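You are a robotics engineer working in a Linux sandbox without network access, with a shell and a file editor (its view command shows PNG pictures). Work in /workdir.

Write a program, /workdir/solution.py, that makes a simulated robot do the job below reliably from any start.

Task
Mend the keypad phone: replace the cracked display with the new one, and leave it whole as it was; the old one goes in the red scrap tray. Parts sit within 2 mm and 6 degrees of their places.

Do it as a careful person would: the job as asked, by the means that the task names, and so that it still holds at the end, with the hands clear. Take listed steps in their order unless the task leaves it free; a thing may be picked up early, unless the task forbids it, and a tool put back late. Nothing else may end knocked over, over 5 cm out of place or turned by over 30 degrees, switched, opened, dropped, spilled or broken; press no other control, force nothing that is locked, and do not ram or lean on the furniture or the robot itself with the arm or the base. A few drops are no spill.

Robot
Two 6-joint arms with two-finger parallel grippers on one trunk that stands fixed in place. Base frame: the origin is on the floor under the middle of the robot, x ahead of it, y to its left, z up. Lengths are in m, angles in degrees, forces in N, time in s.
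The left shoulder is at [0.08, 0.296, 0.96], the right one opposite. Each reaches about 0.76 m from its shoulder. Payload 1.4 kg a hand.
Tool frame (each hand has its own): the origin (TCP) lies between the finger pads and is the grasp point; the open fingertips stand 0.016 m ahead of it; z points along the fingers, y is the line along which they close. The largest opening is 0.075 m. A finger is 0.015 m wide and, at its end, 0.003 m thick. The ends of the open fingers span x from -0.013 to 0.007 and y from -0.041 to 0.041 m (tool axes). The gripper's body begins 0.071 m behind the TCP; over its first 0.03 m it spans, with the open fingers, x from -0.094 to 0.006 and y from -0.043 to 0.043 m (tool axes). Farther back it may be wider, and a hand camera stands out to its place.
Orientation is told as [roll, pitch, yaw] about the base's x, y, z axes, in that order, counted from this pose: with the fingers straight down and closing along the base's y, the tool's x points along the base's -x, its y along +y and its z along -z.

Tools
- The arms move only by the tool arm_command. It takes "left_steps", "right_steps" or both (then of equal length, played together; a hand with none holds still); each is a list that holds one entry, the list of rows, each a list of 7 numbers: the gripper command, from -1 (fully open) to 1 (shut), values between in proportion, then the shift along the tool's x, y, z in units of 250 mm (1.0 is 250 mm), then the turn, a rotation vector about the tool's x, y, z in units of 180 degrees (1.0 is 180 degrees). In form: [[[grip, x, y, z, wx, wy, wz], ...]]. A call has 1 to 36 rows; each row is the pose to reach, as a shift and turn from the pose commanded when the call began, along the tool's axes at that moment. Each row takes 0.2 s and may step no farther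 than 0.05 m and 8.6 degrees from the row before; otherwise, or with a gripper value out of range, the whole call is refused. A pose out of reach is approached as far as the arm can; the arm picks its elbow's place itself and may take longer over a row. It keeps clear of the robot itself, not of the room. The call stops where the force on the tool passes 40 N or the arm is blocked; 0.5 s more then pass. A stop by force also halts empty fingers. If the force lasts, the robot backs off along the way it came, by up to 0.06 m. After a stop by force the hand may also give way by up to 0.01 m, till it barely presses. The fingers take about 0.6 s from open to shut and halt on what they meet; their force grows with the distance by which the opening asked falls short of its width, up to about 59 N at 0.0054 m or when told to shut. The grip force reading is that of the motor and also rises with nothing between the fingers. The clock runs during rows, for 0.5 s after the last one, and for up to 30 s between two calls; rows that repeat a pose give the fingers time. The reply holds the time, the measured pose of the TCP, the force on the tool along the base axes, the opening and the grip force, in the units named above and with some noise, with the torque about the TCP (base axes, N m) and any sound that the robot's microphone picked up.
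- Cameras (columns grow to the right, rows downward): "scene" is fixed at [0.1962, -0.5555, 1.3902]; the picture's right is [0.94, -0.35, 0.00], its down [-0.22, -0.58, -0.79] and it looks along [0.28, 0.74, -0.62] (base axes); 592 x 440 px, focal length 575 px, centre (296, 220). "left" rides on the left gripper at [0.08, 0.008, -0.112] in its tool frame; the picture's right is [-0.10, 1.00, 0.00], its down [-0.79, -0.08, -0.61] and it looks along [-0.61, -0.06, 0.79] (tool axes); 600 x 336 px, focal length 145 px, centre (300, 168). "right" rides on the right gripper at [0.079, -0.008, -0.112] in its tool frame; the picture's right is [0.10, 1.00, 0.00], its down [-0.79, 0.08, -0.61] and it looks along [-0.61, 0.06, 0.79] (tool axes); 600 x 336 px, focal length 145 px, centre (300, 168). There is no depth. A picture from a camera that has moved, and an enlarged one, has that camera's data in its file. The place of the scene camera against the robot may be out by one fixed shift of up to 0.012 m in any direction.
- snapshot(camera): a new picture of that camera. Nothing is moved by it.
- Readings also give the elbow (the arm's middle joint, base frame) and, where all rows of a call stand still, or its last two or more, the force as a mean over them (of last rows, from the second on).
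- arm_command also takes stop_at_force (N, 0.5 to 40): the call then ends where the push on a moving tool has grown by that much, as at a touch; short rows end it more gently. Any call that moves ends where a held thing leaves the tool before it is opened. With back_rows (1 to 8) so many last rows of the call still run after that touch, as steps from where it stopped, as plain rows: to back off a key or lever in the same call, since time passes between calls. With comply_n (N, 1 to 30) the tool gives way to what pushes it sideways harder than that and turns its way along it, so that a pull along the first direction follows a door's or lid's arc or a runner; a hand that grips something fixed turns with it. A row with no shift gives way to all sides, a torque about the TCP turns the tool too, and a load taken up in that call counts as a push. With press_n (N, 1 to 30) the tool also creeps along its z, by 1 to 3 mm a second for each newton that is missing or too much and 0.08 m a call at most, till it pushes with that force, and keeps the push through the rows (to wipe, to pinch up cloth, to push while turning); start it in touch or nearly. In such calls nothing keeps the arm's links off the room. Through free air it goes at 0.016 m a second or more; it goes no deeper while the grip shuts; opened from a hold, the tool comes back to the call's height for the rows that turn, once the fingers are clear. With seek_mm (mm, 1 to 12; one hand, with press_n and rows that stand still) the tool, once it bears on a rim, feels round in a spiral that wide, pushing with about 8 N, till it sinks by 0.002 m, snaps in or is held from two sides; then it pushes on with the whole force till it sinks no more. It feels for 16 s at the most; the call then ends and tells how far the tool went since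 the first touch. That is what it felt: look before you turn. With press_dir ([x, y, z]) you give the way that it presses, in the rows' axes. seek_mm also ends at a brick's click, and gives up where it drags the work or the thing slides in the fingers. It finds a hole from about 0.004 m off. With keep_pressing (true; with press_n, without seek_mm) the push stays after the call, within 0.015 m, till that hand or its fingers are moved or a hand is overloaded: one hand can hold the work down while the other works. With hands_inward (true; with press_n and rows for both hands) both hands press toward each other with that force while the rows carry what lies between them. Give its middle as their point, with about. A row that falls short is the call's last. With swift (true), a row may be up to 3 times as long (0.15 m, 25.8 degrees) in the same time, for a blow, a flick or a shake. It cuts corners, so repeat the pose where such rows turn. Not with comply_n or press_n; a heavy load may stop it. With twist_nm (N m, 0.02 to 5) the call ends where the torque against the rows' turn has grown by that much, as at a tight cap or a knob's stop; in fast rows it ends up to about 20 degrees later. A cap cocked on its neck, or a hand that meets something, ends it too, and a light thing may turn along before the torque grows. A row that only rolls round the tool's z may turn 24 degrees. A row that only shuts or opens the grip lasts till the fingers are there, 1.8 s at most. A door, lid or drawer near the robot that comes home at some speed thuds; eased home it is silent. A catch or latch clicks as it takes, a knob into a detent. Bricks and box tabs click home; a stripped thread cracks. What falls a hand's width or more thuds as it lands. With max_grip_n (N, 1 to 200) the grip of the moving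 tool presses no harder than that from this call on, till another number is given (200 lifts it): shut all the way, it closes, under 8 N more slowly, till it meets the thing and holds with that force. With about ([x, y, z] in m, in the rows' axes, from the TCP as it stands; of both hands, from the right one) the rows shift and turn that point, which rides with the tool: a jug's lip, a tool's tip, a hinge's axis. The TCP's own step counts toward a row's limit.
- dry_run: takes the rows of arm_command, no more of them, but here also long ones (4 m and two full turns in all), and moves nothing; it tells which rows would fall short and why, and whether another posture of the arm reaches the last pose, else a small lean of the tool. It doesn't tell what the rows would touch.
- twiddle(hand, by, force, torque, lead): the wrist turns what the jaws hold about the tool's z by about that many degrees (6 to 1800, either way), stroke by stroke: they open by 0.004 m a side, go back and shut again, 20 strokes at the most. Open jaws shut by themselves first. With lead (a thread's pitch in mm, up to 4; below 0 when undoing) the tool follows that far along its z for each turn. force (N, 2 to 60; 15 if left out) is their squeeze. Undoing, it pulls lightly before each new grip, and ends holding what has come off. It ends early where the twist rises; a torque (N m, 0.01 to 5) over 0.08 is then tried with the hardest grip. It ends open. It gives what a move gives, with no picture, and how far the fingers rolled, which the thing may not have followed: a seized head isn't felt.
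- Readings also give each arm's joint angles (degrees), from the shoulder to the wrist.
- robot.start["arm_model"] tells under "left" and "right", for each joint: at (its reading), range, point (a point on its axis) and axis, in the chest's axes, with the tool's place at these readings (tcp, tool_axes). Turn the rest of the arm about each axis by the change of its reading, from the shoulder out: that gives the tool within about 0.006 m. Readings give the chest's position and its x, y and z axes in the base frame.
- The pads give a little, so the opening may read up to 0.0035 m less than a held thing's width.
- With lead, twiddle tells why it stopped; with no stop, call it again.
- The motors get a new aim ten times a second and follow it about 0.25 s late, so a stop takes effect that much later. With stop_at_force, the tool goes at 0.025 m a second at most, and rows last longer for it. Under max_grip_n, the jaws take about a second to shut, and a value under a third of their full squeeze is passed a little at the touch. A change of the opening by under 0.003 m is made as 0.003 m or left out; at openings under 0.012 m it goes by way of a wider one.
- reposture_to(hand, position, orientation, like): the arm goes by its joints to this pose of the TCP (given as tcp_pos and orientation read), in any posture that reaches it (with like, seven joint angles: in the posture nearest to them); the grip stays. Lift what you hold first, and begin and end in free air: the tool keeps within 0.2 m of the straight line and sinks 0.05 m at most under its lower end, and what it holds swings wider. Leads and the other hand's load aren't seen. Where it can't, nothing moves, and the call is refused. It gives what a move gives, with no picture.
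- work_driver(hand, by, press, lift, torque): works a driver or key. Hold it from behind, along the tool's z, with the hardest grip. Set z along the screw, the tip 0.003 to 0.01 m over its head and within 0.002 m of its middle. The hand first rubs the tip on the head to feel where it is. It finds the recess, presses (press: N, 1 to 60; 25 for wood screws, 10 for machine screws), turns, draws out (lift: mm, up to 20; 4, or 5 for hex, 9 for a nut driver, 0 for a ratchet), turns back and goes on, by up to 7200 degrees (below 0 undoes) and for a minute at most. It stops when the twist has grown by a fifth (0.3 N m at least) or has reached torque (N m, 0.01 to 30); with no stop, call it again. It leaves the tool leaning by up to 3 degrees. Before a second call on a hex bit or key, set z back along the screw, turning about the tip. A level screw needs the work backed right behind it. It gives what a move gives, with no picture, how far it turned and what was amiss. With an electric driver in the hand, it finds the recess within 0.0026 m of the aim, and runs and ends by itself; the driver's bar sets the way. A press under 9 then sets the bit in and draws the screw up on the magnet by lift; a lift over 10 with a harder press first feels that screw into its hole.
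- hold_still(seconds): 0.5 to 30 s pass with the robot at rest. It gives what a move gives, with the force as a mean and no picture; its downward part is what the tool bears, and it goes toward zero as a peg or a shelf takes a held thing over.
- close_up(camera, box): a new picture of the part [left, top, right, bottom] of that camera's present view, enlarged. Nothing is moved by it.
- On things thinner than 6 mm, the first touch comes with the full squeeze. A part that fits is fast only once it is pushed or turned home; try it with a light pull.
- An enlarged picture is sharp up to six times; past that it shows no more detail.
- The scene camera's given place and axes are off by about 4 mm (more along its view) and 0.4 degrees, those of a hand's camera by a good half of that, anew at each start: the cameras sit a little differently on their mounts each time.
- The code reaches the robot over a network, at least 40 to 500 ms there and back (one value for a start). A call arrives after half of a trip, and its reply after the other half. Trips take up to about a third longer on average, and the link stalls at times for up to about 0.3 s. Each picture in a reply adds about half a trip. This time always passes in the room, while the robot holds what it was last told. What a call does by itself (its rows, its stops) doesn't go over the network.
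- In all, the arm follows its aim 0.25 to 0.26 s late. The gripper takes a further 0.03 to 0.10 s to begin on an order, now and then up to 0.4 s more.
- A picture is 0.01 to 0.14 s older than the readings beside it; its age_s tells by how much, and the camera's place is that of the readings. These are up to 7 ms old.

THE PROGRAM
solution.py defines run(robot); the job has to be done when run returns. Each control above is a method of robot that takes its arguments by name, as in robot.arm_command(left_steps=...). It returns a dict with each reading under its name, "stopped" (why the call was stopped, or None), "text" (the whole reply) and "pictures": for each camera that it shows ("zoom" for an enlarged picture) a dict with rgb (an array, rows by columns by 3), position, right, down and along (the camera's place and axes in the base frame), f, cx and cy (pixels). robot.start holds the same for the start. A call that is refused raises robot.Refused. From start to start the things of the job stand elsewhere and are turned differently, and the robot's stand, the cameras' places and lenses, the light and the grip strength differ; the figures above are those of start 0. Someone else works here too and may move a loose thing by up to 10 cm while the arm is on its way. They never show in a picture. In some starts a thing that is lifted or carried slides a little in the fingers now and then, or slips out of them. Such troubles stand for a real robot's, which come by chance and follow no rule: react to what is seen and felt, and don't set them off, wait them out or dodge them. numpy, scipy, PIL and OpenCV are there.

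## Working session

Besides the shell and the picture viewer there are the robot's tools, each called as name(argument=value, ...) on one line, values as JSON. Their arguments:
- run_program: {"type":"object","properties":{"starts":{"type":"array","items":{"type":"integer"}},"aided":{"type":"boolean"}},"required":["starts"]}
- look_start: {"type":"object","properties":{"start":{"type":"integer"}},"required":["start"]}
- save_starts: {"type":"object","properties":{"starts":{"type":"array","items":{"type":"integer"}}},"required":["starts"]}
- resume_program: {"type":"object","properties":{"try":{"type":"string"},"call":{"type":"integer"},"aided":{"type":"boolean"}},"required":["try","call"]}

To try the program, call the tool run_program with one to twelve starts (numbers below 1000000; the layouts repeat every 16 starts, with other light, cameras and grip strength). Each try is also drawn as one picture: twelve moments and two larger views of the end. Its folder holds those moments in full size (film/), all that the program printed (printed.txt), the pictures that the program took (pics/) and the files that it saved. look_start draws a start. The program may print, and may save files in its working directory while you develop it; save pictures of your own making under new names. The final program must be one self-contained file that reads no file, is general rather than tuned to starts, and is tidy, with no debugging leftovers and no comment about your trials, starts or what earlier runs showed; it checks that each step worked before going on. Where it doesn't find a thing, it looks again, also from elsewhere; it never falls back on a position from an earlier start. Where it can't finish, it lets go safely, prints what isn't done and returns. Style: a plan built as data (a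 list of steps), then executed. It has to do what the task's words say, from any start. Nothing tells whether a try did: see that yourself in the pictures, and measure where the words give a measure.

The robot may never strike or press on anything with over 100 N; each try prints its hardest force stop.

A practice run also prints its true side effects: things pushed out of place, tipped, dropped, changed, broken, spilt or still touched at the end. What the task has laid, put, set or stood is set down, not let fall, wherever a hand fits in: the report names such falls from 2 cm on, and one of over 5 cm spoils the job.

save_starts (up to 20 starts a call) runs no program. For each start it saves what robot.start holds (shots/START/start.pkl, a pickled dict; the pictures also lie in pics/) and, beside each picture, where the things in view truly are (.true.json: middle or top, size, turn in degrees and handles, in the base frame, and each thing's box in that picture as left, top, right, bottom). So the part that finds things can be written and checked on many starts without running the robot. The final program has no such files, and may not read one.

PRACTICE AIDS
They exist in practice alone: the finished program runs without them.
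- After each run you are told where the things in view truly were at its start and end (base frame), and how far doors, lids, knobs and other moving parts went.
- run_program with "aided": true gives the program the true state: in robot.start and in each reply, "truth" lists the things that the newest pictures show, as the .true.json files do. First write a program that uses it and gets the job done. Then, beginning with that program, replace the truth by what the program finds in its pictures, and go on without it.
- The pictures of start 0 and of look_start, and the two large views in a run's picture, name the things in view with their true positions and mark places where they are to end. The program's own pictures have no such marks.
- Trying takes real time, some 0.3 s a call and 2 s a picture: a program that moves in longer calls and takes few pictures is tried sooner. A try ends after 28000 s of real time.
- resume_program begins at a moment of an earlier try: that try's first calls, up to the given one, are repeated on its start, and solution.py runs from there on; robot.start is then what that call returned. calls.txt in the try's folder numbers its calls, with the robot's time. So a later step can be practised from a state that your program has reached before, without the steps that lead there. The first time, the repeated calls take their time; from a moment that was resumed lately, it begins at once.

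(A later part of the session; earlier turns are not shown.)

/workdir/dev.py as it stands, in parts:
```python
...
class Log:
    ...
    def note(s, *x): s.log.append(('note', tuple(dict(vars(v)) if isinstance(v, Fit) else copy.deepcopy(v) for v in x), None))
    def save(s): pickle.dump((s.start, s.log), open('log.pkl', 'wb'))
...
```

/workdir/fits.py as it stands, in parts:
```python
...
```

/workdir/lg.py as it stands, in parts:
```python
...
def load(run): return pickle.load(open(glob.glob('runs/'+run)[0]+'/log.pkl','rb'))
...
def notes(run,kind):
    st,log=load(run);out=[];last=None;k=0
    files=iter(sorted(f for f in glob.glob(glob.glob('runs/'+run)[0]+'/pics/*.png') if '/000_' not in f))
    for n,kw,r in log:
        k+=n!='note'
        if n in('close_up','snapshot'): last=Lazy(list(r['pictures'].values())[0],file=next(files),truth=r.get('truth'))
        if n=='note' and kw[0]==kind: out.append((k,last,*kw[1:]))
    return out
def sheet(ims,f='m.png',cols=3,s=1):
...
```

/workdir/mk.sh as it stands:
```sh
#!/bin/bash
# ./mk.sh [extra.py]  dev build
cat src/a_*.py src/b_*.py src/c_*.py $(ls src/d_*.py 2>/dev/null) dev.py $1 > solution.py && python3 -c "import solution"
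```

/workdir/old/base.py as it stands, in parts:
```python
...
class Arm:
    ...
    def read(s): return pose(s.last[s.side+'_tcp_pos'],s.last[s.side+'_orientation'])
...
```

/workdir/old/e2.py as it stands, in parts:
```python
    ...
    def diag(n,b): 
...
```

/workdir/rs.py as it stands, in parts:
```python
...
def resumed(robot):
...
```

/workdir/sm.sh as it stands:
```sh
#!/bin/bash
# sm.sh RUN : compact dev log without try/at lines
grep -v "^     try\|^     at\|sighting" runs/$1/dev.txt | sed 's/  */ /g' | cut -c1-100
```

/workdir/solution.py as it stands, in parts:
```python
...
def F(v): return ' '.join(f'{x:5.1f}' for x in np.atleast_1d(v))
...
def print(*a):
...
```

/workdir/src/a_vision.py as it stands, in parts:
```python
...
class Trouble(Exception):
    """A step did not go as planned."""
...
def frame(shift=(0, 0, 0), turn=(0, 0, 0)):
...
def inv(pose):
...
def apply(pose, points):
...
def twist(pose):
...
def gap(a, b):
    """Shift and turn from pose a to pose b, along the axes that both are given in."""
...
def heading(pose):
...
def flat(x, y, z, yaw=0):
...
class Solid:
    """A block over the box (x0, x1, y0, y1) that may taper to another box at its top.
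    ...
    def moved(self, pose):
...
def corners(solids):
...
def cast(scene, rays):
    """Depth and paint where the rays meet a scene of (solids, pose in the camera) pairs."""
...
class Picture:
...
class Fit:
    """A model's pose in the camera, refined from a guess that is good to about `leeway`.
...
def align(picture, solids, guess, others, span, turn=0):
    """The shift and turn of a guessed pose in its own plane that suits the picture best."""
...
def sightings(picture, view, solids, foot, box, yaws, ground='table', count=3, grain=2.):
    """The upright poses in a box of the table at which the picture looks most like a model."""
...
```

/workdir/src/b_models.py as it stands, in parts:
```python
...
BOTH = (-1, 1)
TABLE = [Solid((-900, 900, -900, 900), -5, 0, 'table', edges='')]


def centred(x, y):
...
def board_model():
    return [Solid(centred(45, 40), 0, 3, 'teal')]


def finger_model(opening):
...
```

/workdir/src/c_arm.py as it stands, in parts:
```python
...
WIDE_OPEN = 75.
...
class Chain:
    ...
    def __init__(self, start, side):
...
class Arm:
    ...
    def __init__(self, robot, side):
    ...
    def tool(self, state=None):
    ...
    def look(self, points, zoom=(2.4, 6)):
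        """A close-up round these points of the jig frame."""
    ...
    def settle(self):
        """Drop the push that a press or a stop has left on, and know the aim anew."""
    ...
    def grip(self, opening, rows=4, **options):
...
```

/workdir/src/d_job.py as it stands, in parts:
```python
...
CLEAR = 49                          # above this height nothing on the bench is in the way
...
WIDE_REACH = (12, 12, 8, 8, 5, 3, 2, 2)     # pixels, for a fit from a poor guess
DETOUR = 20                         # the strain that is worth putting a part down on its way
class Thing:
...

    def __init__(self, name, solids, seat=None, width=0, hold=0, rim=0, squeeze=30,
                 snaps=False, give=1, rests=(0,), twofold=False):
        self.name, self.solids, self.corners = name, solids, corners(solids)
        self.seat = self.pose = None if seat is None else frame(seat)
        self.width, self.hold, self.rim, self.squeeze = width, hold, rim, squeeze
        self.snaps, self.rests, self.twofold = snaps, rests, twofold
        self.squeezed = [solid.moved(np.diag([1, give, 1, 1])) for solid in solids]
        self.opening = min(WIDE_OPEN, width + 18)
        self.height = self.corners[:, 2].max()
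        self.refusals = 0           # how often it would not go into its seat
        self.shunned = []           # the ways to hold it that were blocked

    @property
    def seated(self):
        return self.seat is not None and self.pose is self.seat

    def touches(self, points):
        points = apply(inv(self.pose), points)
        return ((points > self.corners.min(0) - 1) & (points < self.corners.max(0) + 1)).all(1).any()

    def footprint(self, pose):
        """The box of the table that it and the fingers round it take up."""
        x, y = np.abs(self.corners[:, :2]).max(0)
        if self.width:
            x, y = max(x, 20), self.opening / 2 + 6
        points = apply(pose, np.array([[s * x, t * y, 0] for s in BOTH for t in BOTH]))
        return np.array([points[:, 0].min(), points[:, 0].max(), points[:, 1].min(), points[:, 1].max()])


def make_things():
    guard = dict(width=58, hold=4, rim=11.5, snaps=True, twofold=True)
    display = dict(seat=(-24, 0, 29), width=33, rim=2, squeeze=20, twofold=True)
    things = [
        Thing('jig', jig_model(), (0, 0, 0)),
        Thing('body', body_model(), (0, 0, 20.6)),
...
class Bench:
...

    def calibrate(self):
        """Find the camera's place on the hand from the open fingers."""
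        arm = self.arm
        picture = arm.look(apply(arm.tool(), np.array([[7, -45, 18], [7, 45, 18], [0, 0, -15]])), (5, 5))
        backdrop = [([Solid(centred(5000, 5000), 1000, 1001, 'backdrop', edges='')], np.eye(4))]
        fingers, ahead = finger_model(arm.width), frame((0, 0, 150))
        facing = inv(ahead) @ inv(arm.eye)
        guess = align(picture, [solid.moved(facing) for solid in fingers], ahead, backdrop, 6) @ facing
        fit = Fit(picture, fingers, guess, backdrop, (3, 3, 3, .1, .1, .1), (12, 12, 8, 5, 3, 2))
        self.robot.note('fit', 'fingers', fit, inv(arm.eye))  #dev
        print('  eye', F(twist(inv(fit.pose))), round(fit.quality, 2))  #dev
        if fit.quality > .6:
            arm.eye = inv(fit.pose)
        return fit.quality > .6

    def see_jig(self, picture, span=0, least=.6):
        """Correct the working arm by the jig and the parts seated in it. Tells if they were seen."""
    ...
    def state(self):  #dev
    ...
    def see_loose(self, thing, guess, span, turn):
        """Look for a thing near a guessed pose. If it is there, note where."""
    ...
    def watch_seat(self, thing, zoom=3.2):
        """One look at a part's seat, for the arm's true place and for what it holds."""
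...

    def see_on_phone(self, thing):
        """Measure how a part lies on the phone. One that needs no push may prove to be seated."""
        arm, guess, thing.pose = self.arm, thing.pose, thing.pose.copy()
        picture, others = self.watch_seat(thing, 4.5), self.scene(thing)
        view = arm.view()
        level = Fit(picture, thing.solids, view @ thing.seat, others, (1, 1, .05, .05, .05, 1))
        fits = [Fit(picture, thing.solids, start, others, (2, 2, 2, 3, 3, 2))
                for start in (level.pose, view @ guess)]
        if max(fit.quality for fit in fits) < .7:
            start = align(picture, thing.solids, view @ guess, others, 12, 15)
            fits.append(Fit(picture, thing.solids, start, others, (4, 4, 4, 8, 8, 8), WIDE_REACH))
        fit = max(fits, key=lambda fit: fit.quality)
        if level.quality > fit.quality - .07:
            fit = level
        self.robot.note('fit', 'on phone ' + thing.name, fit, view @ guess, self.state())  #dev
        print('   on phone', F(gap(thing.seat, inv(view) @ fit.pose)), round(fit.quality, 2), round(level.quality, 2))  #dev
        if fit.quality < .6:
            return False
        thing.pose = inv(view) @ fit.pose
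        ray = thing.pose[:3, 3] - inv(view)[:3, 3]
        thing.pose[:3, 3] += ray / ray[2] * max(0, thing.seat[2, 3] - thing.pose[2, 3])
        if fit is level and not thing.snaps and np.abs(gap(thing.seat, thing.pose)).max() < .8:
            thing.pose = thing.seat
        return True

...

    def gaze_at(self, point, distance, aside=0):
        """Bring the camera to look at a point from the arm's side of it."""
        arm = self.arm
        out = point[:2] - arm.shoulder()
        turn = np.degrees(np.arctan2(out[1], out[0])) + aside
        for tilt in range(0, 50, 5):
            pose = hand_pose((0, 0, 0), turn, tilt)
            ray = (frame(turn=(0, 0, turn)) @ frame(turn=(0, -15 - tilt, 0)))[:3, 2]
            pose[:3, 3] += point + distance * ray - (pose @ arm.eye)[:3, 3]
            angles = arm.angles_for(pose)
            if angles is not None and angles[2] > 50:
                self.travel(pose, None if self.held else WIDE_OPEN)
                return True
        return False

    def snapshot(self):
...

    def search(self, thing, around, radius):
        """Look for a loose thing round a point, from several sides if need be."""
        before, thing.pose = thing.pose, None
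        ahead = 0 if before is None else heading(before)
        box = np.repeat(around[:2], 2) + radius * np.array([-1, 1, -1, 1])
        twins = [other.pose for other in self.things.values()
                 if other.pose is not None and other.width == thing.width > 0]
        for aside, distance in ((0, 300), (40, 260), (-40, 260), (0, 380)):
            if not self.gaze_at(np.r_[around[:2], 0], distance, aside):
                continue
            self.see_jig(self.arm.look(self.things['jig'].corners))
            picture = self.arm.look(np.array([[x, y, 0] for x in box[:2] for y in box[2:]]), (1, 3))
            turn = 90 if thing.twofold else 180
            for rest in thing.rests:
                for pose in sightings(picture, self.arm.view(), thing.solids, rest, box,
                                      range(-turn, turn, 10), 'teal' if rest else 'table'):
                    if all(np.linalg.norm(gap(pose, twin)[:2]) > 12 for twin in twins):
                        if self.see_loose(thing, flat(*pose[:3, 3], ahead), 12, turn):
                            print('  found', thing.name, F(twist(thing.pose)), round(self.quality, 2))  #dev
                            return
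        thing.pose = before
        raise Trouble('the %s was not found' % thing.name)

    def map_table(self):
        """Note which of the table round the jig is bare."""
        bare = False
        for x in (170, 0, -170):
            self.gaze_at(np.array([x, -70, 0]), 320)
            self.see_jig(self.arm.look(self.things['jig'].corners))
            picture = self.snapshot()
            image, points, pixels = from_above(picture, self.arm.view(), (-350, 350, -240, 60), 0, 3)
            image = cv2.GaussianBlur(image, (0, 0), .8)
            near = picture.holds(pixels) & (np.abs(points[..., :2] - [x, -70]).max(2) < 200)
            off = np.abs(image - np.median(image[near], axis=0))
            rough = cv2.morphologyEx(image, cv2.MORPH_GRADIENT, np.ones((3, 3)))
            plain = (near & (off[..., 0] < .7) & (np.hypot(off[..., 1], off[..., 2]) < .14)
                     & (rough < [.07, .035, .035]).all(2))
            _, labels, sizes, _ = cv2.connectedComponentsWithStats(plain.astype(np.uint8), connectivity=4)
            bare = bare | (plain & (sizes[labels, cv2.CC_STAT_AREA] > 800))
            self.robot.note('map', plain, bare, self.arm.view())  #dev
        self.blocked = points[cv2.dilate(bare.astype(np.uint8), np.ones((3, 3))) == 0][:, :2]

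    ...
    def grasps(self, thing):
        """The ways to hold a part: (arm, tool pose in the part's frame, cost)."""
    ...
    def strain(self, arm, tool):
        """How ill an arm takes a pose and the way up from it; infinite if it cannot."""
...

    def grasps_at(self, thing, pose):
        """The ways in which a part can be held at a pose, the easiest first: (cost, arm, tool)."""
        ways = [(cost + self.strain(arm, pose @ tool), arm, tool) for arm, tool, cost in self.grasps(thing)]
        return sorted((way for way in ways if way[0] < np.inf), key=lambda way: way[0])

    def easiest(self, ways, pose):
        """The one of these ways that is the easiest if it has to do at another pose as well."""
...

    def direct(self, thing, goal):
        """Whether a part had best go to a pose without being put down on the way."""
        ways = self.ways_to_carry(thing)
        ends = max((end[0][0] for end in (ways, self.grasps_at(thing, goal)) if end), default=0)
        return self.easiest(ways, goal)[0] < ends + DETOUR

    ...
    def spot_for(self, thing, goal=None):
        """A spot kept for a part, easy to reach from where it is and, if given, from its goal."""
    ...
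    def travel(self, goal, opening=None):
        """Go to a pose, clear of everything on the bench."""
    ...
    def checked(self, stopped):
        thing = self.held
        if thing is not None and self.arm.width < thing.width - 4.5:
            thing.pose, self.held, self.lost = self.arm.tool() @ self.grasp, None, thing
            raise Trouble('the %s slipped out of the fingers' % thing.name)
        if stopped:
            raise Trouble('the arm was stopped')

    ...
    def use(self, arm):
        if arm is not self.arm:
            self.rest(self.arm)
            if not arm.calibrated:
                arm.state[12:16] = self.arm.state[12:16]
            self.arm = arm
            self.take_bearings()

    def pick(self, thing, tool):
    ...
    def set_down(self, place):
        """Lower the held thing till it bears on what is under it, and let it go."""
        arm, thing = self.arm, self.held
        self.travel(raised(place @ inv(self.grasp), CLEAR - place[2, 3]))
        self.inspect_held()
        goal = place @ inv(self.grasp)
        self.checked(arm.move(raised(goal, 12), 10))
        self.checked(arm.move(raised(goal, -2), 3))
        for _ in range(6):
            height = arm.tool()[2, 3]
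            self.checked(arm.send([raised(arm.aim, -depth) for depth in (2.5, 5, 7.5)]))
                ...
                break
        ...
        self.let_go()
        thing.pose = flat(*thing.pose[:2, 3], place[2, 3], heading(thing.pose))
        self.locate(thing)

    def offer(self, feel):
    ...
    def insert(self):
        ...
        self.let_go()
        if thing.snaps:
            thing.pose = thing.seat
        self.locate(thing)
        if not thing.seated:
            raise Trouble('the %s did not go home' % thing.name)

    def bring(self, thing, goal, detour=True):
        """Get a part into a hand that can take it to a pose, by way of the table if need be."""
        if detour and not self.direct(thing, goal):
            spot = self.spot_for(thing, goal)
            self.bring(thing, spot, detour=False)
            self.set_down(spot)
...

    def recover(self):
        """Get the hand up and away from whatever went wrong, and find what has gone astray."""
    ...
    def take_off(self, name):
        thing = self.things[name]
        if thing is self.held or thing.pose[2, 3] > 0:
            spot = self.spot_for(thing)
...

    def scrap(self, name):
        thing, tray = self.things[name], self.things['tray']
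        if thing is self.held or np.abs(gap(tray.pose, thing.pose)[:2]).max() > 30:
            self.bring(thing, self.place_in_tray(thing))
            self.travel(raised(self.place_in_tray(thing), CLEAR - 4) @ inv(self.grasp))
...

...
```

View /workdir/m.png

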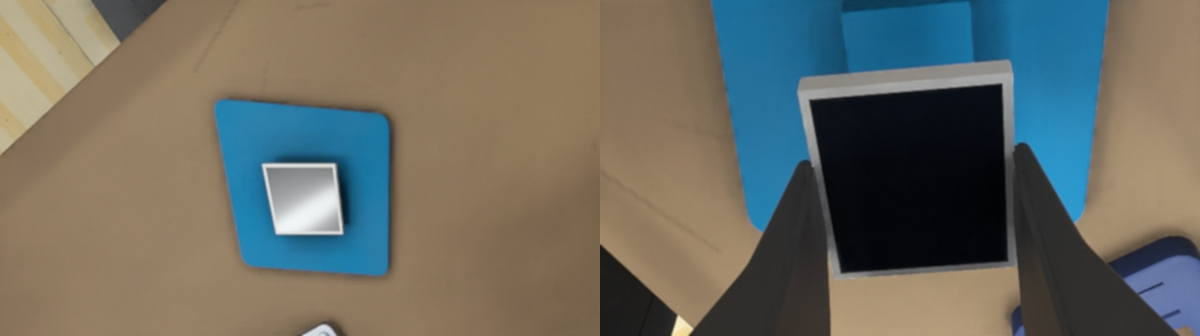

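```bash
cd /workdir && python3 - <<'E'
import re
def sub(f,a,b):
    s=open(f).read(); assert s.count(a)==1,(a,s.count(a)); open(f,'w').write(s.replace(a,b))
B='src/b_models.py';D='src/d_job.py';C='src/c_arm.py';A='src/a_vision.py'
sub(B,"return [Solid(centred(45, 40), 0, 3, 'teal')]","return [Solid(centred(45, 40), 0, 3, 'teal'), Solid(centred(16, 13.5), 3, 13, 'teal', edges='')]")
sub(B,"TABLE = [Solid((-900, 900, -900, 900), -5, 0, 'table', edges='')]\n","TABLE = [Solid((-900, 900, -900, 900), -5, 0, 'table', edges='')]\nBACKDROP = [([Solid((-5000, 5000, -5000, 5000), 1000, 1001, 'backdrop', edges='')], np.eye(4))]\n")
sub(D,"""        backdrop = [([Solid(centred(5000, 5000), 1000, 1001, 'backdrop', edges='')], np.eye(4))]
""","")
sub(D,"ahead, backdrop, 6)","ahead, BACKDROP, 6)")
sub(D,"guess, backdrop, (3","guess, BACKDROP, (3")
sub(D,"""            self.arm = arm
""","""            self.arm = arm
            arm.settle()
""")
sub(D,"""    def calibrate(self):
""",'''    def headroom(self, points, *without):
        """How far these points are above whatever is under them."""
        view = inv(frame(np.r_[points[:, :2].mean(0), 5000], (180, 0, 0)))
        seen = apply(view, points)
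        scene = [(thing.solids, view @ thing.pose) for thing in self.things.values()
                 if thing.pose is not None and thing not in without]
        return cast(scene + [(TABLE, view)], seen / seen[:, 2:])[0] - seen[:, 2]

    def calibrate(self):
''')
E
./mk.sh
cat > t21.py <<'E'
from solution import *
from builtins import print
from lg import *
from fits import overlay
import time
def strewn(picture, solids, view, around, others, yaws):
    fits=[]
    for x,y,z,yaw in itertools.product((-40,0,40),(-40,0,40),(10,29),yaws):
        start=align(picture,solids,view@flat(around[0]+x,around[1]+y,z,yaw),BACKDROP,22,15)
        fits.append(Fit(picture,solids,start,BACKDROP,(8,8,15,25,25,10),(10,6,4)))
    fits.sort(key=lambda f:-f.quality)
    return [Fit(picture,solids,f.pose,others,(8,8,15,25,25,10),(6,4,3,2,2)) for f in fits[:8]]
N=[n for n in notes('039_start111','fit') if 227<n[0]<279 and n[2]=='jig']
T=make_things();ims=[]
for n in N[:4]:
    st=n[5];P=Picture(n[1]);view=n[3]['pose']
    others=[(TABLE,view)]+[(T[k].solids,view@p) for k,p in st['poses'].items() if p is not None]
    t=time.time();fs=strewn(P,T['new display'].solids,view,(-19,-9),others,range(-75,90,30));print(n[0],round(time.time()-t,1))
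    for f in fs: print('  ',F(twist(inv(view)@f.pose)),round(f.quality,2),f.count)
E
python3 t21.py
```

```text
232 4.1
   -36.4 -15.8  30.2   3.4   2.9  -6.4 0.87 94
   -36.6 -16.0  30.7   3.1   3.2  -6.3 0.85 93
   -36.6 -16.0  30.8   3.1   3.2  -6.3 0.84 93
   -36.7 -16.1  30.9   3.1   3.4  -6.2 0.82 91
   -36.4 -15.8  30.3   3.4   2.9  -6.4 0.89 96
   -36.4 -15.8  30.3   3.3   2.9  -6.4 0.85 92
   -36.6 -16.0  30.7   3.2   3.2  -6.3 0.83 91
   -36.6 -16.1  30.8   3.1   3.3  -6.3 0.84 92
244 4.9
   -36.7 -15.9  30.6   3.7   1.8  -6.6 0.88 151
   -36.7 -15.9  30.5   3.7   1.9  -6.6 0.88 150
   -36.7 -15.9  30.5   3.7   1.9  -6.6 0.87 149
   -36.7 -15.9  30.5   3.7   1.8  -6.6 0.88 150
   -36.7 -15.9  30.6   3.7   1.9  -6.6 0.88 151
   -36.7 -15.9  30.5   3.7   1.9  -6.6 0.88 151
   -36.7 -15.9  30.5   3.7   1.9  -6.6 0.88 150
   -36.7 -15.9  30.5   3.7   1.9  -6.6 0.88 150
256 3.6
   -69.0 -26.6  -1.6   5.4 -26.1   0.4 0.0 35
   -72.7 -26.0  10.5   2.1  -6.5   0.5 0.28 27
   -75.7  21.4  25.5 -27.6  -6.3  -4.0 0.23 29
    24.0  15.0  11.0   1.4  -0.6   2.3 0.0 0
    12.0  18.9  26.4  -1.0   6.2   2.0 0.35 14
   -72.2  27.8   7.6 -18.4  -6.1  -2.7 0.21 18
   -72.2  26.2   7.2 -18.5  -5.5  -2.9 0.21 14
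   -76.9 -29.9  34.6 -26.4 -12.2  -2.3 0.23 33
268 3.7
   -35.8 -14.9  28.1   4.0   2.4  -6.4 0.91 82
   -36.3 -15.5  29.6   3.5   3.1  -6.2 0.85 84
   -36.3 -15.5  29.6   3.5   3.1  -6.3 0.85 84
   -36.3 -15.5  29.6   3.5   3.2  -6.2 0.85 84
   -35.8 -14.8  27.9   4.1   2.3  -6.4 0.9 81
   -35.8 -14.9  27.9   4.1   2.4  -6.4 0.91 82
   -35.8 -15.0  28.2   4.0   2.5  -6.4 0.9 84
   -36.1 -15.4  29.2   3.6   2.9  -6.3 0.85 84
```

```bash
cd /workdir && cat > ed.py <<'E'
B='src/b_models.py';D='src/d_job.py';C='src/c_arm.py';A='src/a_vision.py'
def sub(f,a,b):
    s=open(f).read(); assert s.count(a)==1,(a,s.count(a)); open(f,'w').write(s.replace(a,b))
def between(f,a,b,new):
    s=open(f).read(); assert s.count(a)==1,(a,s.count(a)); i=s.index(a); j=s.index(b,i+1); open(f,'w').write(s[:i]+new+s[j:])
E
python3 - <<'E'
from ed import *
between(D,"    def __init__(self, name, solids, seat=None","    def touches(self, points):",'''    def __init__(self, name, solids, seat=None, width=0, hold=0, rim=0, squeeze=30,
                 snaps=False, give=1, rests=(0,), twofold=False):
        self.name, self.hold, self.rim, self.squeeze = name, hold, rim, squeeze
        self.snaps, self.give, self.rests, self.twofold = snaps, give, rests, twofold
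        self.seat = self.pose = None if seat is None else frame(seat)
        self.shape(solids, width)
        self.askew = False          # whether it lies on other things, at whatever slant
        self.turned = False         # whether its axes are swapped
        self.refusals = 0           # how often it would not go into its seat
        self.shunned = []           # the ways to hold it that were blocked

    def shape(self, solids, width):
        self.solids, self.corners, self.width = solids, corners(solids), width
        self.squeezed = [solid.moved(np.diag([1, self.give, 1, 1])) for solid in solids]
        self.opening = min(WIDE_OPEN, width + 18)
        self.height = self.corners[:, 2].max()

    def turn(self):
        """Swap its axes, so that the fingers take it by its other pair of sides."""
        quarter = flat(0, 0, 0, -90 if self.turned else 90)
        longer = np.ptp(self.corners[:, 0]) - np.ptp(self.corners[:, 1])
        self.shape([solid.moved(inv(quarter)) for solid in self.solids], self.width + longer)
        self.seat, self.pose, self.turned = self.seat @ quarter, self.pose @ quarter, not self.turned

    @property
    def seated(self):
        return self.seat is not None and self.pose is self.seat

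    def underside(self):
        low, high = self.corners.min(0), self.corners.max(0)
        return np.array([[x, y, 0] for x in np.linspace(low[0], high[0], 30)
                         for y in np.linspace(low[1], high[1], 30)])

''')
between(D,"    def see_on_phone(self, thing):","    def gaze_at(",'''    def see_askew(self, thing):
        """Measure how a part lies on others. One that needs no push may prove to be seated."""
        arm, guess, thing.pose = self.arm, thing.pose, thing.pose.copy()
        picture = arm.look(apply(guess, 1.1 * thing.corners), (2.6, 4.5))
        if np.linalg.norm(guess[:2, 3]) < 90:
            self.see_jig(picture)
        view, others = arm.view(), self.scene(thing)
        level = Fit(picture, thing.solids, view @ thing.seat, others, (1, 1, .05, .05, .05, 1))
        starts = [view @ guess] + [level.pose] * bool(np.abs(gap(guess, thing.seat)).max() < 6)
        fits = [Fit(picture, thing.solids, start, others, (2, 2, 2, 3, 3, 2)) for start in starts]
        if max(fit.quality for fit in fits) < .7:
            start = align(picture, thing.solids, view @ guess, others, 12, 15)
            fits.append(Fit(picture, thing.solids, start, others, (4, 4, 4, 8, 8, 8), WIDE_REACH))
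        fit = max(fits, key=lambda fit: fit.quality)
        if len(starts) > 1 and level.quality > fit.quality - .07:
            fit = level
        self.robot.note('fit', 'askew ' + thing.name, fit, view @ guess, self.state())  #dev
        self.quality = fit.quality  #dev
        print('   askew', F(gap(thing.seat, inv(view) @ fit.pose)), round(fit.quality, 2), round(level.quality, 2))  #dev
        if fit.quality < .6:
            return False
        thing.pose, thing.askew = inv(view) @ fit.pose, True
        floor = thing.seat[2, 3] if len(starts) > 1 else 0
        ray = thing.pose[:3, 3] - inv(view)[:3, 3]
        thing.pose[:3, 3] += ray / ray[2] * max(0, floor - thing.pose[2, 3])
        if fit is level and not thing.snaps and np.abs(gap(thing.seat, thing.pose)).max() < .8:
            thing.pose, thing.askew = thing.seat, False
        return True

    def locate(self, thing):
        """Check that a thing is still where it was last seen."""
        if thing.seated:
            self.watch_seat(thing)
        elif not (self.see_askew(thing) if thing.askew else
                  self.see_loose(thing, thing.pose, 8, 5) or self.see_loose(thing, thing.pose, 25, 15)):
            self.lost = thing
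            raise Trouble('the %s was not where it had been' % thing.name)

''')
between(D,"    def search(self, thing, around, radius):","    def map_table(",'''    def find_level(self, thing, box, ahead):
        """Look for a thing that lies level in a box of the table."""
        picture = self.arm.look(np.array([[x, y, 0] for x in box[:2] for y in box[2:]]), (1, 3))
        turn = 90 if thing.twofold else 180
        for rest in thing.rests:
            for pose in sightings(picture, self.arm.view(), thing.solids, rest, box,
                                  range(-turn, turn, 10), 'teal' if rest else 'table'):
                if not self.is_twin(thing, pose) and self.see_loose(thing, flat(*pose[:3, 3], ahead), 12, turn):
                    headroom = self.headroom(apply(thing.pose, thing.underside()), thing)
                    thing.askew = thing.width > 0 and (headroom < -1).mean() > .02
                    return True
        return False

    def find_askew(self, thing, around, ahead):
        """Look for a part that has come to rest on other things near a point."""
        picture = self.arm.look(around + np.array([[s * 80, t * 80, 15] for s in BOTH for t in BOTH]), (2, 4))
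        view, others, turn = self.arm.view(), self.scene(thing), 90 if thing.twofold else 180
        yaws = ahead + np.arange(15 - turn, turn, 30)
        for fit in strewn(picture, view, thing.solids, around, yaws, others):
            pose = inv(view) @ fit.pose
            headroom = self.headroom(apply(pose, thing.underside()), thing).min()
            print('     strewn', F(twist(pose)), round(fit.quality, 2), fit.count, F(headroom))  #dev
            self.robot.note('fit', 'strewn ' + thing.name, fit, fit.pose, self.state())  #dev
            if fit.quality > .62 and abs(headroom) < 7 and not self.is_twin(thing, pose):
                thing.pose, thing.askew = pose, True
                return True
        return False

    def is_twin(self, thing, pose):
        """Whether a part that looks the same is known to be there."""
        return any(other is not thing and other.pose is not None and other.height == thing.height
                   and np.linalg.norm(gap(pose, other.pose)[:2]) < 12 for other in self.things.values())

    def search(self, thing, around, radius):
        """Look for a loose thing round a point, from several sides if need be."""
        before, thing.pose = thing.pose, None
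        ahead = 0 if before is None else heading(before)
        around = np.r_[around[:2], 0]
        box = np.repeat(around[:2], 2) + radius * np.array([-1, 1, -1, 1])
        for aside, distance in ((0, 300), (40, 260), (-40, 260), (0, 380)):
            if self.gaze_at(around, distance, aside):
                self.see_jig(self.arm.look(self.things['jig'].corners))
                if self.find_level(thing, box, ahead) or (thing.askew and self.find_askew(thing, around, ahead)):
                    print('  found', thing.name, F(twist(thing.pose)), thing.askew)  #dev
                    return
        thing.pose = before
        raise Trouble('the %s was not found' % thing.name)

''')
sub(D,"""            thing.pose, self.held, self.lost = self.arm.tool() @ self.grasp, None, thing
""","""            thing.pose, thing.askew = self.arm.tool() @ self.grasp, True
            self.held, self.lost = None, thing
""")
sub(D,"""        thing.pose = flat(*thing.pose[:2, 3], place[2, 3], heading(thing.pose))
        self.locate(thing)
""","""        thing.pose, thing.askew = flat(*thing.pose[:2, 3], place[2, 3], heading(thing.pose)), False
        if thing.turned:
            thing.turn()
        self.locate(thing)
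""")
sub(D,"""        if thing.snaps:
            thing.pose = thing.seat
        self.locate(thing)
""","""        thing.askew = not thing.snaps
        if thing.snaps:
            thing.pose = thing.seat
        self.locate(thing)
""")
sub(D,"""        ways = [(cost + self.strain(arm, pose @ tool), arm, tool) for arm, tool, cost in self.grasps(thing)]
""","""        ways = [(cost + self.strain(arm, pose @ tool), arm, tool) for arm, tool, cost in self.grasps(thing)]
        if thing.askew and pose is thing.pose:
            ways = [(cost + self.crowding(thing, tool), arm, tool) for cost, arm, tool in ways if cost < np.inf]
""")
sub(D,"""    def grasps_at(self, thing, pose):
""",'''    def crowding(self, thing, tool):
        """How ill the fingers fit in beside a part that lies on other things."""
        fingers = np.vstack([corners(finger_model(opening))
                             for opening in np.arange(thing.opening, thing.width, -3)])
        headroom = self.headroom(apply(thing.pose @ tool, fingers[fingers[:, 2] > -20]), thing).min()
        return 10 * max(0, .5 - headroom)

    def grasps_at(self, thing, pose):
''')
sub(D,"""        if detour and not self.direct(thing, goal):
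            spot""","""        if thing.askew and thing.twofold and thing is not self.held and not thing.turned:
            self.choose_sides(thing)
        if detour and (thing.turned or not self.direct(thing, goal)):
            spot""")
sub(D,"""    def direct(self, thing, goal):
""",'''    def choose_sides(self, thing):
        """Have a display taken by its other pair of sides if that is much easier."""
        costs = []
        for _ in range(2):
            costs.append(min((way[0] for way in self.grasps_at(thing, thing.pose)), default=np.inf))
            thing.turn()
        print('  sides', F(costs))  #dev
        if costs[1] + DETOUR / 2 < costs[0]:
            thing.turn()

    def direct(self, thing, goal):
''')
sub(D,"thing.askew and thing.twofold and thing is not self.held","thing.askew and 'display' in thing.name and thing is not self.held")
sub(D,"if thing is self.held or thing.pose[2, 3] > 0:","if thing is self.held or thing.seated or thing.askew:")
sub(D,"""        if thing is self.held or np.abs(gap(tray.pose, thing.pose)[:2]).max() > 30:
""","""        if thing is self.held or (np.abs(apply(inv(tray.pose) @ thing.pose, thing.corners)) > (56, 46, 22)).any():
""")
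sub(D,"""            spot = self.spot_for(thing, goal)
            self.bring(thing, spot, detour=False)""","""            spot = self.spot_for(thing, None if thing.turned else goal)
            self.bring(thing, spot, detour=False)""")
open(B,'a').write('')
s=open(A).read()
s=s.rstrip('\n')+'''


def strewn(picture, view, solids, around, yaws, others):
    """Fits of a model that may lie at any slant near a point, the best first."""
    leeway, fits = (8, 8, 15, 25, 25, 10), []
    for x, y, z, yaw in itertools.product((-40, 0, 40), (-40, 0, 40), (8, 19, 30), yaws):
        start = align(picture, solids, view @ flat(*(around + [x, y, z]), yaw), BACKDROP, 22, 15)
        fits.append(Fit(picture, solids, start, BACKDROP, leeway, (10, 6, 4)))
    fits = [Fit(picture, solids, fit.pose, others, leeway, (6, 4, 3, 2, 2))
            for fit in sorted(fits, key=lambda fit: -fit.quality * fit.count)[:10]]
    return sorted(fits, key=lambda fit: -fit.quality * fit.count)[:4]


'''
open(A,'w').write(s)
E
grep -n "see_on_phone" src/*.py; cat > x4.py <<'E'
def truth_of(robot, name):
    r = robot.snapshot(camera='scene')
    t = [x for x in r.get('truth', []) if x['name'] == name]
    jig = [x for x in r.get('truth', []) if 'body' in x['name']]
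    return t[0] if t else None
def run(robot):
    robot, b = resumed(robot)
    thing = b.held
    try:
        for x, y, yaw in DROPS:
            print('DROP', x, y, yaw, robot.n)
            b.travel(flat(x, y, CLEAR, yaw) @ inv(b.grasp))
            b.arm.grip(60, rows=3); b.arm.grip(0, rows=4)
            t = truth_of(robot, thing.name)
            if t: print('TRUTH', F([(PY - t['centre'][1]) * 1000, (t['centre'][0] - PX) * 1000, t['centre'][2] * 1000 - 740, t['yaw'] + 90, t['tilt']]))
            try: b.checked(None)
            except Trouble: pass
            for attempt in range(4):
                try:
                    b.recover()
                    b.bring(thing, thing.seat)
                    break
                except (Trouble, robot.Refused) as t: print('TROUBLE', robot.n, t)
            else: break
    finally: robot.save()
E
(echo "PX,PY=.45,-.015;DROPS=[(-36,-16,5),(-95,-10,10),(-20,-50,0),(-75,-30,20),(-30,-33,0),(-72,0,0)]"; cat x4.py) > x5.py; python3 rs.py 039_start111 226 x5.py
```

```text
replayed 226
```

resume_program(try="039_start111", call=226, aided=true)

```text
start 111: the program crashed; ended at 350 s after 1 calls; force stops 0; side effects: none; picture: runs/040_start111/film.png
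truly, at the start (base frame, m): new display middle [0.344, 0.105, 0.755], turned -117.0 degrees; keypad middle [0.45, -0.04, 0.775], turned -90.0 degrees; keypad phone body middle [0.45, -0.015, 0.766], turned -90.0 degrees; steel retainer middle [0.45, 0.004, 0.772], turned -90.0 degrees; blue front cover middle [0.45, -0.015, 0.774], turned -90.0 degrees; yellow guard middle [0.45, 0.038, 0.773], turned -90.0 degrees; yellow guard middle [0.45, -0.068, 0.773], turned -90.0 degrees; cracked display middle [0.45, 0.009, 0.771], turned -90.0 degrees; red scrap tray inside top [0.47, -0.315, 0.744], turned -90.0 degrees; display rest board middle [0.344, 0.105, 0.746], turned -121.0 degrees; red scrap tray middle [0.47, -0.315, 0.751], turned -90.0 degrees; phone repair leaflet middle [0.635, -0.012, 0.873], turned -87.0 degrees
truly, at the end (base frame, m): new display middle [0.396, 0.021, 0.748], turned -104.0 degrees; keypad middle [0.36, -0.134, 0.745], turned -90.0 degrees; keypad phone body middle [0.45, -0.015, 0.766], turned -90.0 degrees; steel retainer middle [0.452, 0.109, 0.743], turned -90.0 degrees; blue front cover middle [0.348, -0.036, 0.744], turned -89.0 degrees; yellow guard middle [0.451, 0.194, 0.747], turned -90.0 degrees; yellow guard middle [0.449, -0.134, 0.747], turned -90.0 degrees; cracked display middle [0.471, -0.316, 0.746], turned -90.0 degrees; red scrap tray inside top [0.47, -0.315, 0.744], turned -90.0 degrees; display rest board middle [0.344, 0.105, 0.746], turned -121.0 degrees; phone repair leaflet middle [0.635, -0.012, 0.873], turned -87.0 degrees; red scrap tray middle [0.47, -0.315, 0.751], turned -90.0 degrees; aluminium plunger middle [0.346, -0.641, 0.781], turned -90.0 degrees; aluminium plunger middle [0.402, -0.641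, 0.781], turned -90.0 degrees; green cartridge middle [0.458, -0.641, 0.789], turned -90.0 degrees; aluminium plunger middle [0.346, -0.693, 0.781], turned -90.0 degrees
Traceback (most recent call last):
  File "solution.py", line 1529, in run
    b.travel(flat(x, y, CLEAR, yaw) @ inv(b.grasp))
    ~~~~~~~~^^^^^^^^^^^^^^^^^^^^^^^^^^^^^^^^^^^^^^^
  File "solution.py", line 1171, in travel
    self.checked(arm.move(pose, pace))
    ~~~~~~~~~~~~^^^^^^^^^^^^^^^^^^^^^^
  File "solution.py", line 1180, in checked
    raise Trouble('the %s slipped out of the fingers' % thing.name)
<run_path>.Trouble: the new display slipped out of the fingers
```

```bash
cd /workdir && python3 - <<'E'
from ed import *
sub('x4.py',"""            b.travel(flat(x, y, CLEAR, yaw) @ inv(b.grasp))
            b.arm.grip(60, rows=3); b.arm.grip(0, rows=4)
            t = truth""","""            try:
                b.travel(flat(x, y, CLEAR, yaw) @ inv(b.grasp))
                b.arm.grip(60, rows=3); b.arm.grip(0, rows=4)
            except Trouble as t: print('TROUBLE', t)
            t = truth""")
E
(echo "PX,PY=.45,-.015;DROPS=[(-36,-16,5),(-36,-16,5),(-95,-10,10),(-20,-50,0),(-75,-30,20),(-30,-33,0),(-72,0,0)]"; cat x4.py) > x5.py; python3 rs.py 039_start111 226 x5.py
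```

```text
replayed 226
```

resume_program(try="039_start111", call=226, aided=true)

```text
start 111: the program ran to its end; ended at 750 s after 326 calls; force stops 0; side effects: none; picture: runs/041_start111/film.png
truly, at the start (base frame, m): new display middle [0.344, 0.105, 0.755], turned -117.0 degrees; keypad middle [0.45, -0.04, 0.775], turned -90.0 degrees; keypad phone body middle [0.45, -0.015, 0.766], turned -90.0 degrees; steel retainer middle [0.45, 0.004, 0.772], turned -90.0 degrees; blue front cover middle [0.45, -0.015, 0.774], turned -90.0 degrees; yellow guard middle [0.45, 0.038, 0.773], turned -90.0 degrees; yellow guard middle [0.45, -0.068, 0.773], turned -90.0 degrees; cracked display middle [0.45, 0.009, 0.771], turned -90.0 degrees; red scrap tray inside top [0.47, -0.315, 0.744], turned -90.0 degrees; display rest board middle [0.344, 0.105, 0.746], turned -121.0 degrees; red scrap tray middle [0.47, -0.315, 0.751], turned -90.0 degrees; phone repair leaflet middle [0.635, -0.012, 0.873], turned -87.0 degrees
truly, at the end (base frame, m): new display middle [0.392, 0.051, 0.759], turned -179.0 degrees; keypad middle [0.36, -0.134, 0.745], turned -90.0 degrees; keypad phone body middle [0.45, -0.015, 0.766], turned -90.0 degrees; steel retainer middle [0.451, 0.109, 0.743], turned -90.0 degrees; blue front cover middle [0.349, -0.036, 0.744], turned -90.0 degrees; yellow guard middle [0.451, 0.194, 0.747], turned -90.0 degrees; yellow guard middle [0.449, -0.134, 0.747], turned -90.0 degrees; cracked display middle [0.471, -0.316, 0.746], turned -90.0 degrees; red scrap tray inside top [0.47, -0.315, 0.744], turned -90.0 degrees; display rest board middle [0.344, 0.106, 0.746], turned -121.0 degrees; red scrap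 tray middle [0.47, -0.315, 0.751], turned -90.0 degrees; phone repair leaflet middle [0.635, -0.012, 0.873], turned -87.0 degrees; aluminium plunger middle [0.346, -0.641, 0.781], turned -90.0 degrees; aluminium plunger middle [0.402, -0.641, 0.781], turned -90.0 degrees; green cartridge middle [0.458, -0.641, 0.789], turned -90.0 degrees; aluminium plunger middle [0.346, -0.693, 0.781], turned -90.0 degrees
TROUBLE 164 the new display was not found
TROUBLE 218 the new display was not found
TROUBLE 272 the new display was not found
TROUBLE 326 the new display was not found
```

```bash
cd /workdir && ./sm.sh 041_start111 | grep -v "not seen new" | head -120
```

```text
DROP -36 -16 5 0
TRUTH -36.0 -18.0 34.0 6.0 5.0
 strewn -34.5 -17.1 29.6 2.6 -3.1 5.0 0.76 28 -3.5
 found new display -34.5 -17.1 29.6 2.6 -3.1 5.0 True
 sides 0.0 0.0
 carry new display left 0.0 0.0 0.0 6.7
 askew -11.6 -17.7 0.6 3.9 1.1 6.1 0.83 0.27
 askew -12.1 -17.8 1.5 4.5 1.9 6.3 0.9 0.22
 askew -12.2 -17.7 1.7 4.6 2.1 6.4 0.86 0.08
 grip 32.3 -1.3 -0.9 -1.3 -0.2 0.0 -0.1
 pull -1.1 11 
 held -0.3 0.1 0.1 0.1 -0.2 -0.0 0.73
DROP -36 -16 5 33
TRUTH -36.0 -18.0 34.0 7.0 5.0
 strewn -34.1 -16.4 28.9 4.1 -1.6 5.8 0.84 26 -3.5
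 found new display -34.1 -16.4 28.9 4.1 -1.6 5.8 True
 sides 0.0 0.0
 carry new display left 0.0 0.0 0.0 6.8
 askew -11.0 -17.3 0.8 4.4 1.3 6.4 0.86 0.23
 askew -11.3 -17.4 1.4 4.7 1.9 6.5 0.83 0.15
 askew -11.5 -17.4 1.7 4.7 2.1 6.5 0.85 0.06
 askew -11.5 -17.3 1.7 4.7 2.1 6.4 0.87 0.05
 grip 32.1 0.5 -0.1 0.8 -0.3 0.0 0.1
 pull -1.0 21 
 held 0.4 0.1 0.4 0.0 -0.3 -0.1 0.77
DROP -95 -10 10 72
TRUTH -111.0 -30.0 8.0 35.0 14.0
 found new display -110.5 -29.7 0.0 0.0 0.0 35.7 True
 sides 39.2 39.4
 carry new display left 0.0 0.0 0.0 53.8
 askew -85.7 -30.6 -25.1 7.1 -11.5 34.9 0.91 0.0
 askew -84.9 -31.6 -24.8 7.7 -11.7 35.2 0.96 0.0
 askew -85.6 -32.8 -25.0 7.4 -11.8 36.7 0.94 0.0
 grip 32.3 1.2 1.2 0.4 0.3 0.1 -1.5
 pull -2.1 16 
 held -0.1 -0.0 0.3 -0.2 0.5 0.8 0.87
DROP -20 -50 0 104
TRUTH -66.0 -58.0 19.0 -89.0 90.0
 strewn -30.6 -95.7 29.8 1.7 -4.4 -0.4 0.34 22 19.1
 strewn 25.5 -108.5 9.7 -2.4 3.2 -90.1 0.41 17 -0.7
 strewn -31.3 -94.0 22.4 7.6 8.4 1.1 0.35 19 9.7
 strewn 16.8 -108.5 32.6 -4.5 3.0 -90.1 0.35 19 22.2
 strewn -23.9 -112.8 29.7 3.3 -5.3 -0.3 0.27 35 18.3
 strewn -26.5 -110.7 30.1 -1.1 0.6 90.0 0.27 35 20.5
 strewn -67.2 -33.0 22.7 8.4 0.4 -90.5 0.33 27 -5.0
 strewn -67.2 -33.0 22.7 0.5 -8.4 89.3 0.33 27 -5.0
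 strewn -39.3 -91.6 14.4 -18.1 18.5 -88.7 0.38 32 -1.4
 strewn -39.0 -91.6 13.5 -17.4 18.7 -88.5 0.36 31 -2.5
 strewn -39.5 -91.6 14.9 18.6 18.1 88.5 0.36 31 -1.0
 strewn -39.1 -91.6 13.9 18.6 17.6 88.7 0.36 31 -2.0
 strewn -27.7 -111.1 9.3 6.8 -1.8 -0.1 0.42 35 -1.8
 strewn -32.9 -112.7 19.9 4.0 3.4 0.2 0.31 27 8.7
 strewn -32.6 -94.3 10.7 16.0 1.7 91.7 0.31 18 -3.4
 strewn -54.1 -14.1 28.7 -4.7 3.8 -89.8 0.38 14 -4.2
TROUBLE 164 the new display was not found
 strewn 25.6 -108.2 9.8 -2.7 3.1 -90.5 0.41 17 -0.5
 strewn -31.9 -95.9 20.2 5.1 0.7 -89.9 0.27 22 9.2
 strewn -34.0 -93.7 7.6 -5.6 -3.6 89.3 0.28 18 -2.9
 strewn 21.2 -109.7 21.8 2.5 3.1 89.7 0.3 16 11.6
 strewn -25.1 -112.7 18.9 1.5 1.9 -0.2 0.29 31 8.8
 strewn -31.1 -95.1 13.8 33.9 -15.6 -91.1 0.29 30 -6.6
 strewn -27.5 -110.4 18.9 1.2 0.7 89.8 0.28 31 9.3
 strewn -26.4 -111.0 30.1 0.1 0.5 89.8 0.25 33 20.8
 strewn -43.5 -91.2 25.0 -20.8 20.8 -88.5 0.37 33 8.5
 strewn -43.2 -91.2 24.4 20.7 20.5 88.0 0.36 32 7.9
 strewn -39.7 -91.8 13.5 -17.9 18.5 -88.7 0.36 31 -2.3
 strewn -39.6 -91.8 13.1 18.5 17.6 88.7 0.36 31 -2.7
 strewn -28.0 -110.3 9.7 6.8 0.9 -0.1 0.42 31 -1.5
 strewn -30.1 -110.5 8.8 3.3 3.9 0.4 0.35 28 -2.5
 strewn -33.4 -107.5 7.0 -4.7 12.9 -88.3 0.4 23 -7.1
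 strewn -32.1 -107.9 8.3 4.0 -1.0 90.3 0.31 26 -2.3
TROUBLE 218 the new display was not found
 strewn -28.7 -110.7 8.9 2.1 4.9 -0.3 0.3 22 -2.4
 strewn -34.5 -94.0 7.8 0.6 -0.7 89.9 0.31 20 -1.6
 strewn 17.9 -108.6 31.6 -1.8 1.4 -90.2 0.33 18 21.9
 strewn -30.7 -108.2 10.2 1.1 1.8 -90.0 0.27 22 0.4
 strewn -27.6 -110.2 28.6 -27.0 -31.6 85.1 0.27 32 8.6
 strewn -23.8 -112.5 29.6 9.4 -5.9 -1.4 0.27 30 16.8
 strewn -27.6 -109.9 28.7 35.2 -24.5 -89.3 0.26 30 7.5
 strewn -67.1 -33.1 22.9 8.3 1.0 -90.4 0.3 25 -4.7
 strewn -36.6 -91.6 3.9 21.8 14.6 90.4 0.39 24 -12.5
 strewn -39.3 -91.3 14.5 20.0 16.6 89.5 0.31 30 -2.0
 strewn -39.2 -91.3 14.1 -16.3 19.9 -87.7 0.31 30 -2.4
 strewn -36.3 -107.1 3.4 -24.9 10.5 -92.9 0.34 20 -14.1
 strewn -35.1 -100.7 32.6 7.1 -5.2 -90.4 0.36 32 21.9
 strewn -28.4 -111.3 9.7 4.2 1.3 0.3 0.37 30 -0.9
 strewn -29.8 -110.9 7.8 5.7 0.8 0.2 0.33 28 -2.9
 strewn -35.6 -100.9 33.3 -4.6 -4.0 89.4 0.33 27 23.1
TROUBLE 272 the new display was not found
 strewn -29.7 -108.1 9.5 -5.0 -9.5 89.6 0.32 27 -2.5
 strewn -29.8 -108.0 10.0 9.8 -3.9 -89.8 0.32 27 -2.1
 strewn -32.9 -108.4 20.4 -2.0 2.4 -90.3 0.32 24 10.4
 strewn -28.6 -110.7 10.0 1.4 1.6 -0.2 0.3 22 -0.1
 strewn -27.7 -110.0 28.6 33.6 -25.1 -89.1 0.31 36 8.0
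 strewn -27.7 -110.0 28.8 -26.8 -32.1 84.8 0.29 34 8.6
 strewn -31.3 -95.2 14.0 33.2 -15.7 -91.2 0.3 31 -6.2
 strewn -27.7 -109.9 18.8 -1.8 0.9 -90.0 0.27 33 9.2
 strewn -39.5 -91.3 14.4 19.7 16.9 89.2 0.31 29 -1.9
 strewn -39.3 -91.2 14.0 -16.4 20.0 -87.8 0.31 29 -2.5
 strewn -39.4 -91.2 14.3 20.2 16.4 89.5 0.31 29 -2.2
 strewn -39.5 -91.2 14.4 -16.6 20.0 -87.9 0.31 29 -2.0
 strewn -33.2 -108.1 6.8 7.6 5.4 90.0 0.41 29 -5.2
 strewn -33.2 -108.3 6.8 -3.1 9.6 -88.8 0.38 26 -5.9
 strewn -34.9 -100.4 31.4 5.5 -4.2 -90.5 0.34 28 21.0
 strewn -32.0 -97.6 30.6 2.8 -6.7 -1.0 0.3 26 19.3
TROUBLE 326 the new display was not found
```

```bash
cd /workdir && python3 - <<'E'
from lg import *
d='runs/041_start111/pics/'
fs=sorted(glob.glob(d+'*.png'));print(len(fs),fs[:3],fs[-3:])
st,log=load('041_start111')
k=0;idx=[]
for n,kw,r in log:
    if n=='note':continue
    k+=1
    if n in('close_up','snapshot'): idx.append(k)
print(len(idx))
E
```

```text
240 ['runs/041_start111/pics/265_zoom.png', 'runs/041_start111/pics/269_scene.png', 'runs/041_start111/pics/274_zoom.png'] ['runs/041_start111/pics/601_zoom.png', 'runs/041_start111/pics/602_zoom.png', 'runs/041_start111/pics/603_zoom.png']
239
```

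```bash
cd /workdir && python3 - <<'E'
from ed import *
sub('lg.py',"""    files=iter(sorted(f for f in glob.glob(glob.glob('runs/'+run)[0]+'/pics/*.png') if '/000_' not in f))
""","""    files=sorted((f for f in glob.glob(glob.glob('runs/'+run)[0]+'/pics/*.png') if '/000_' not in f),key=lambda f:int(f.split('/')[-1].split('_')[0]))
    files=iter(files[len(files)-sum(n in('close_up','snapshot') for n,_,_ in log):])
""")
E
python3 - <<'E'
from lg import *
N=notes('041_start111','fit');seen=[];out=[]
for n in N:
    if n[2].startswith('strewn') and n[1]['file'] not in seen: seen.append(n[1]['file']);out.append(n[1]['rgb'])
sheet(out[1:5],'m.png',2,1.2)
E
```

```text
(no output)
```

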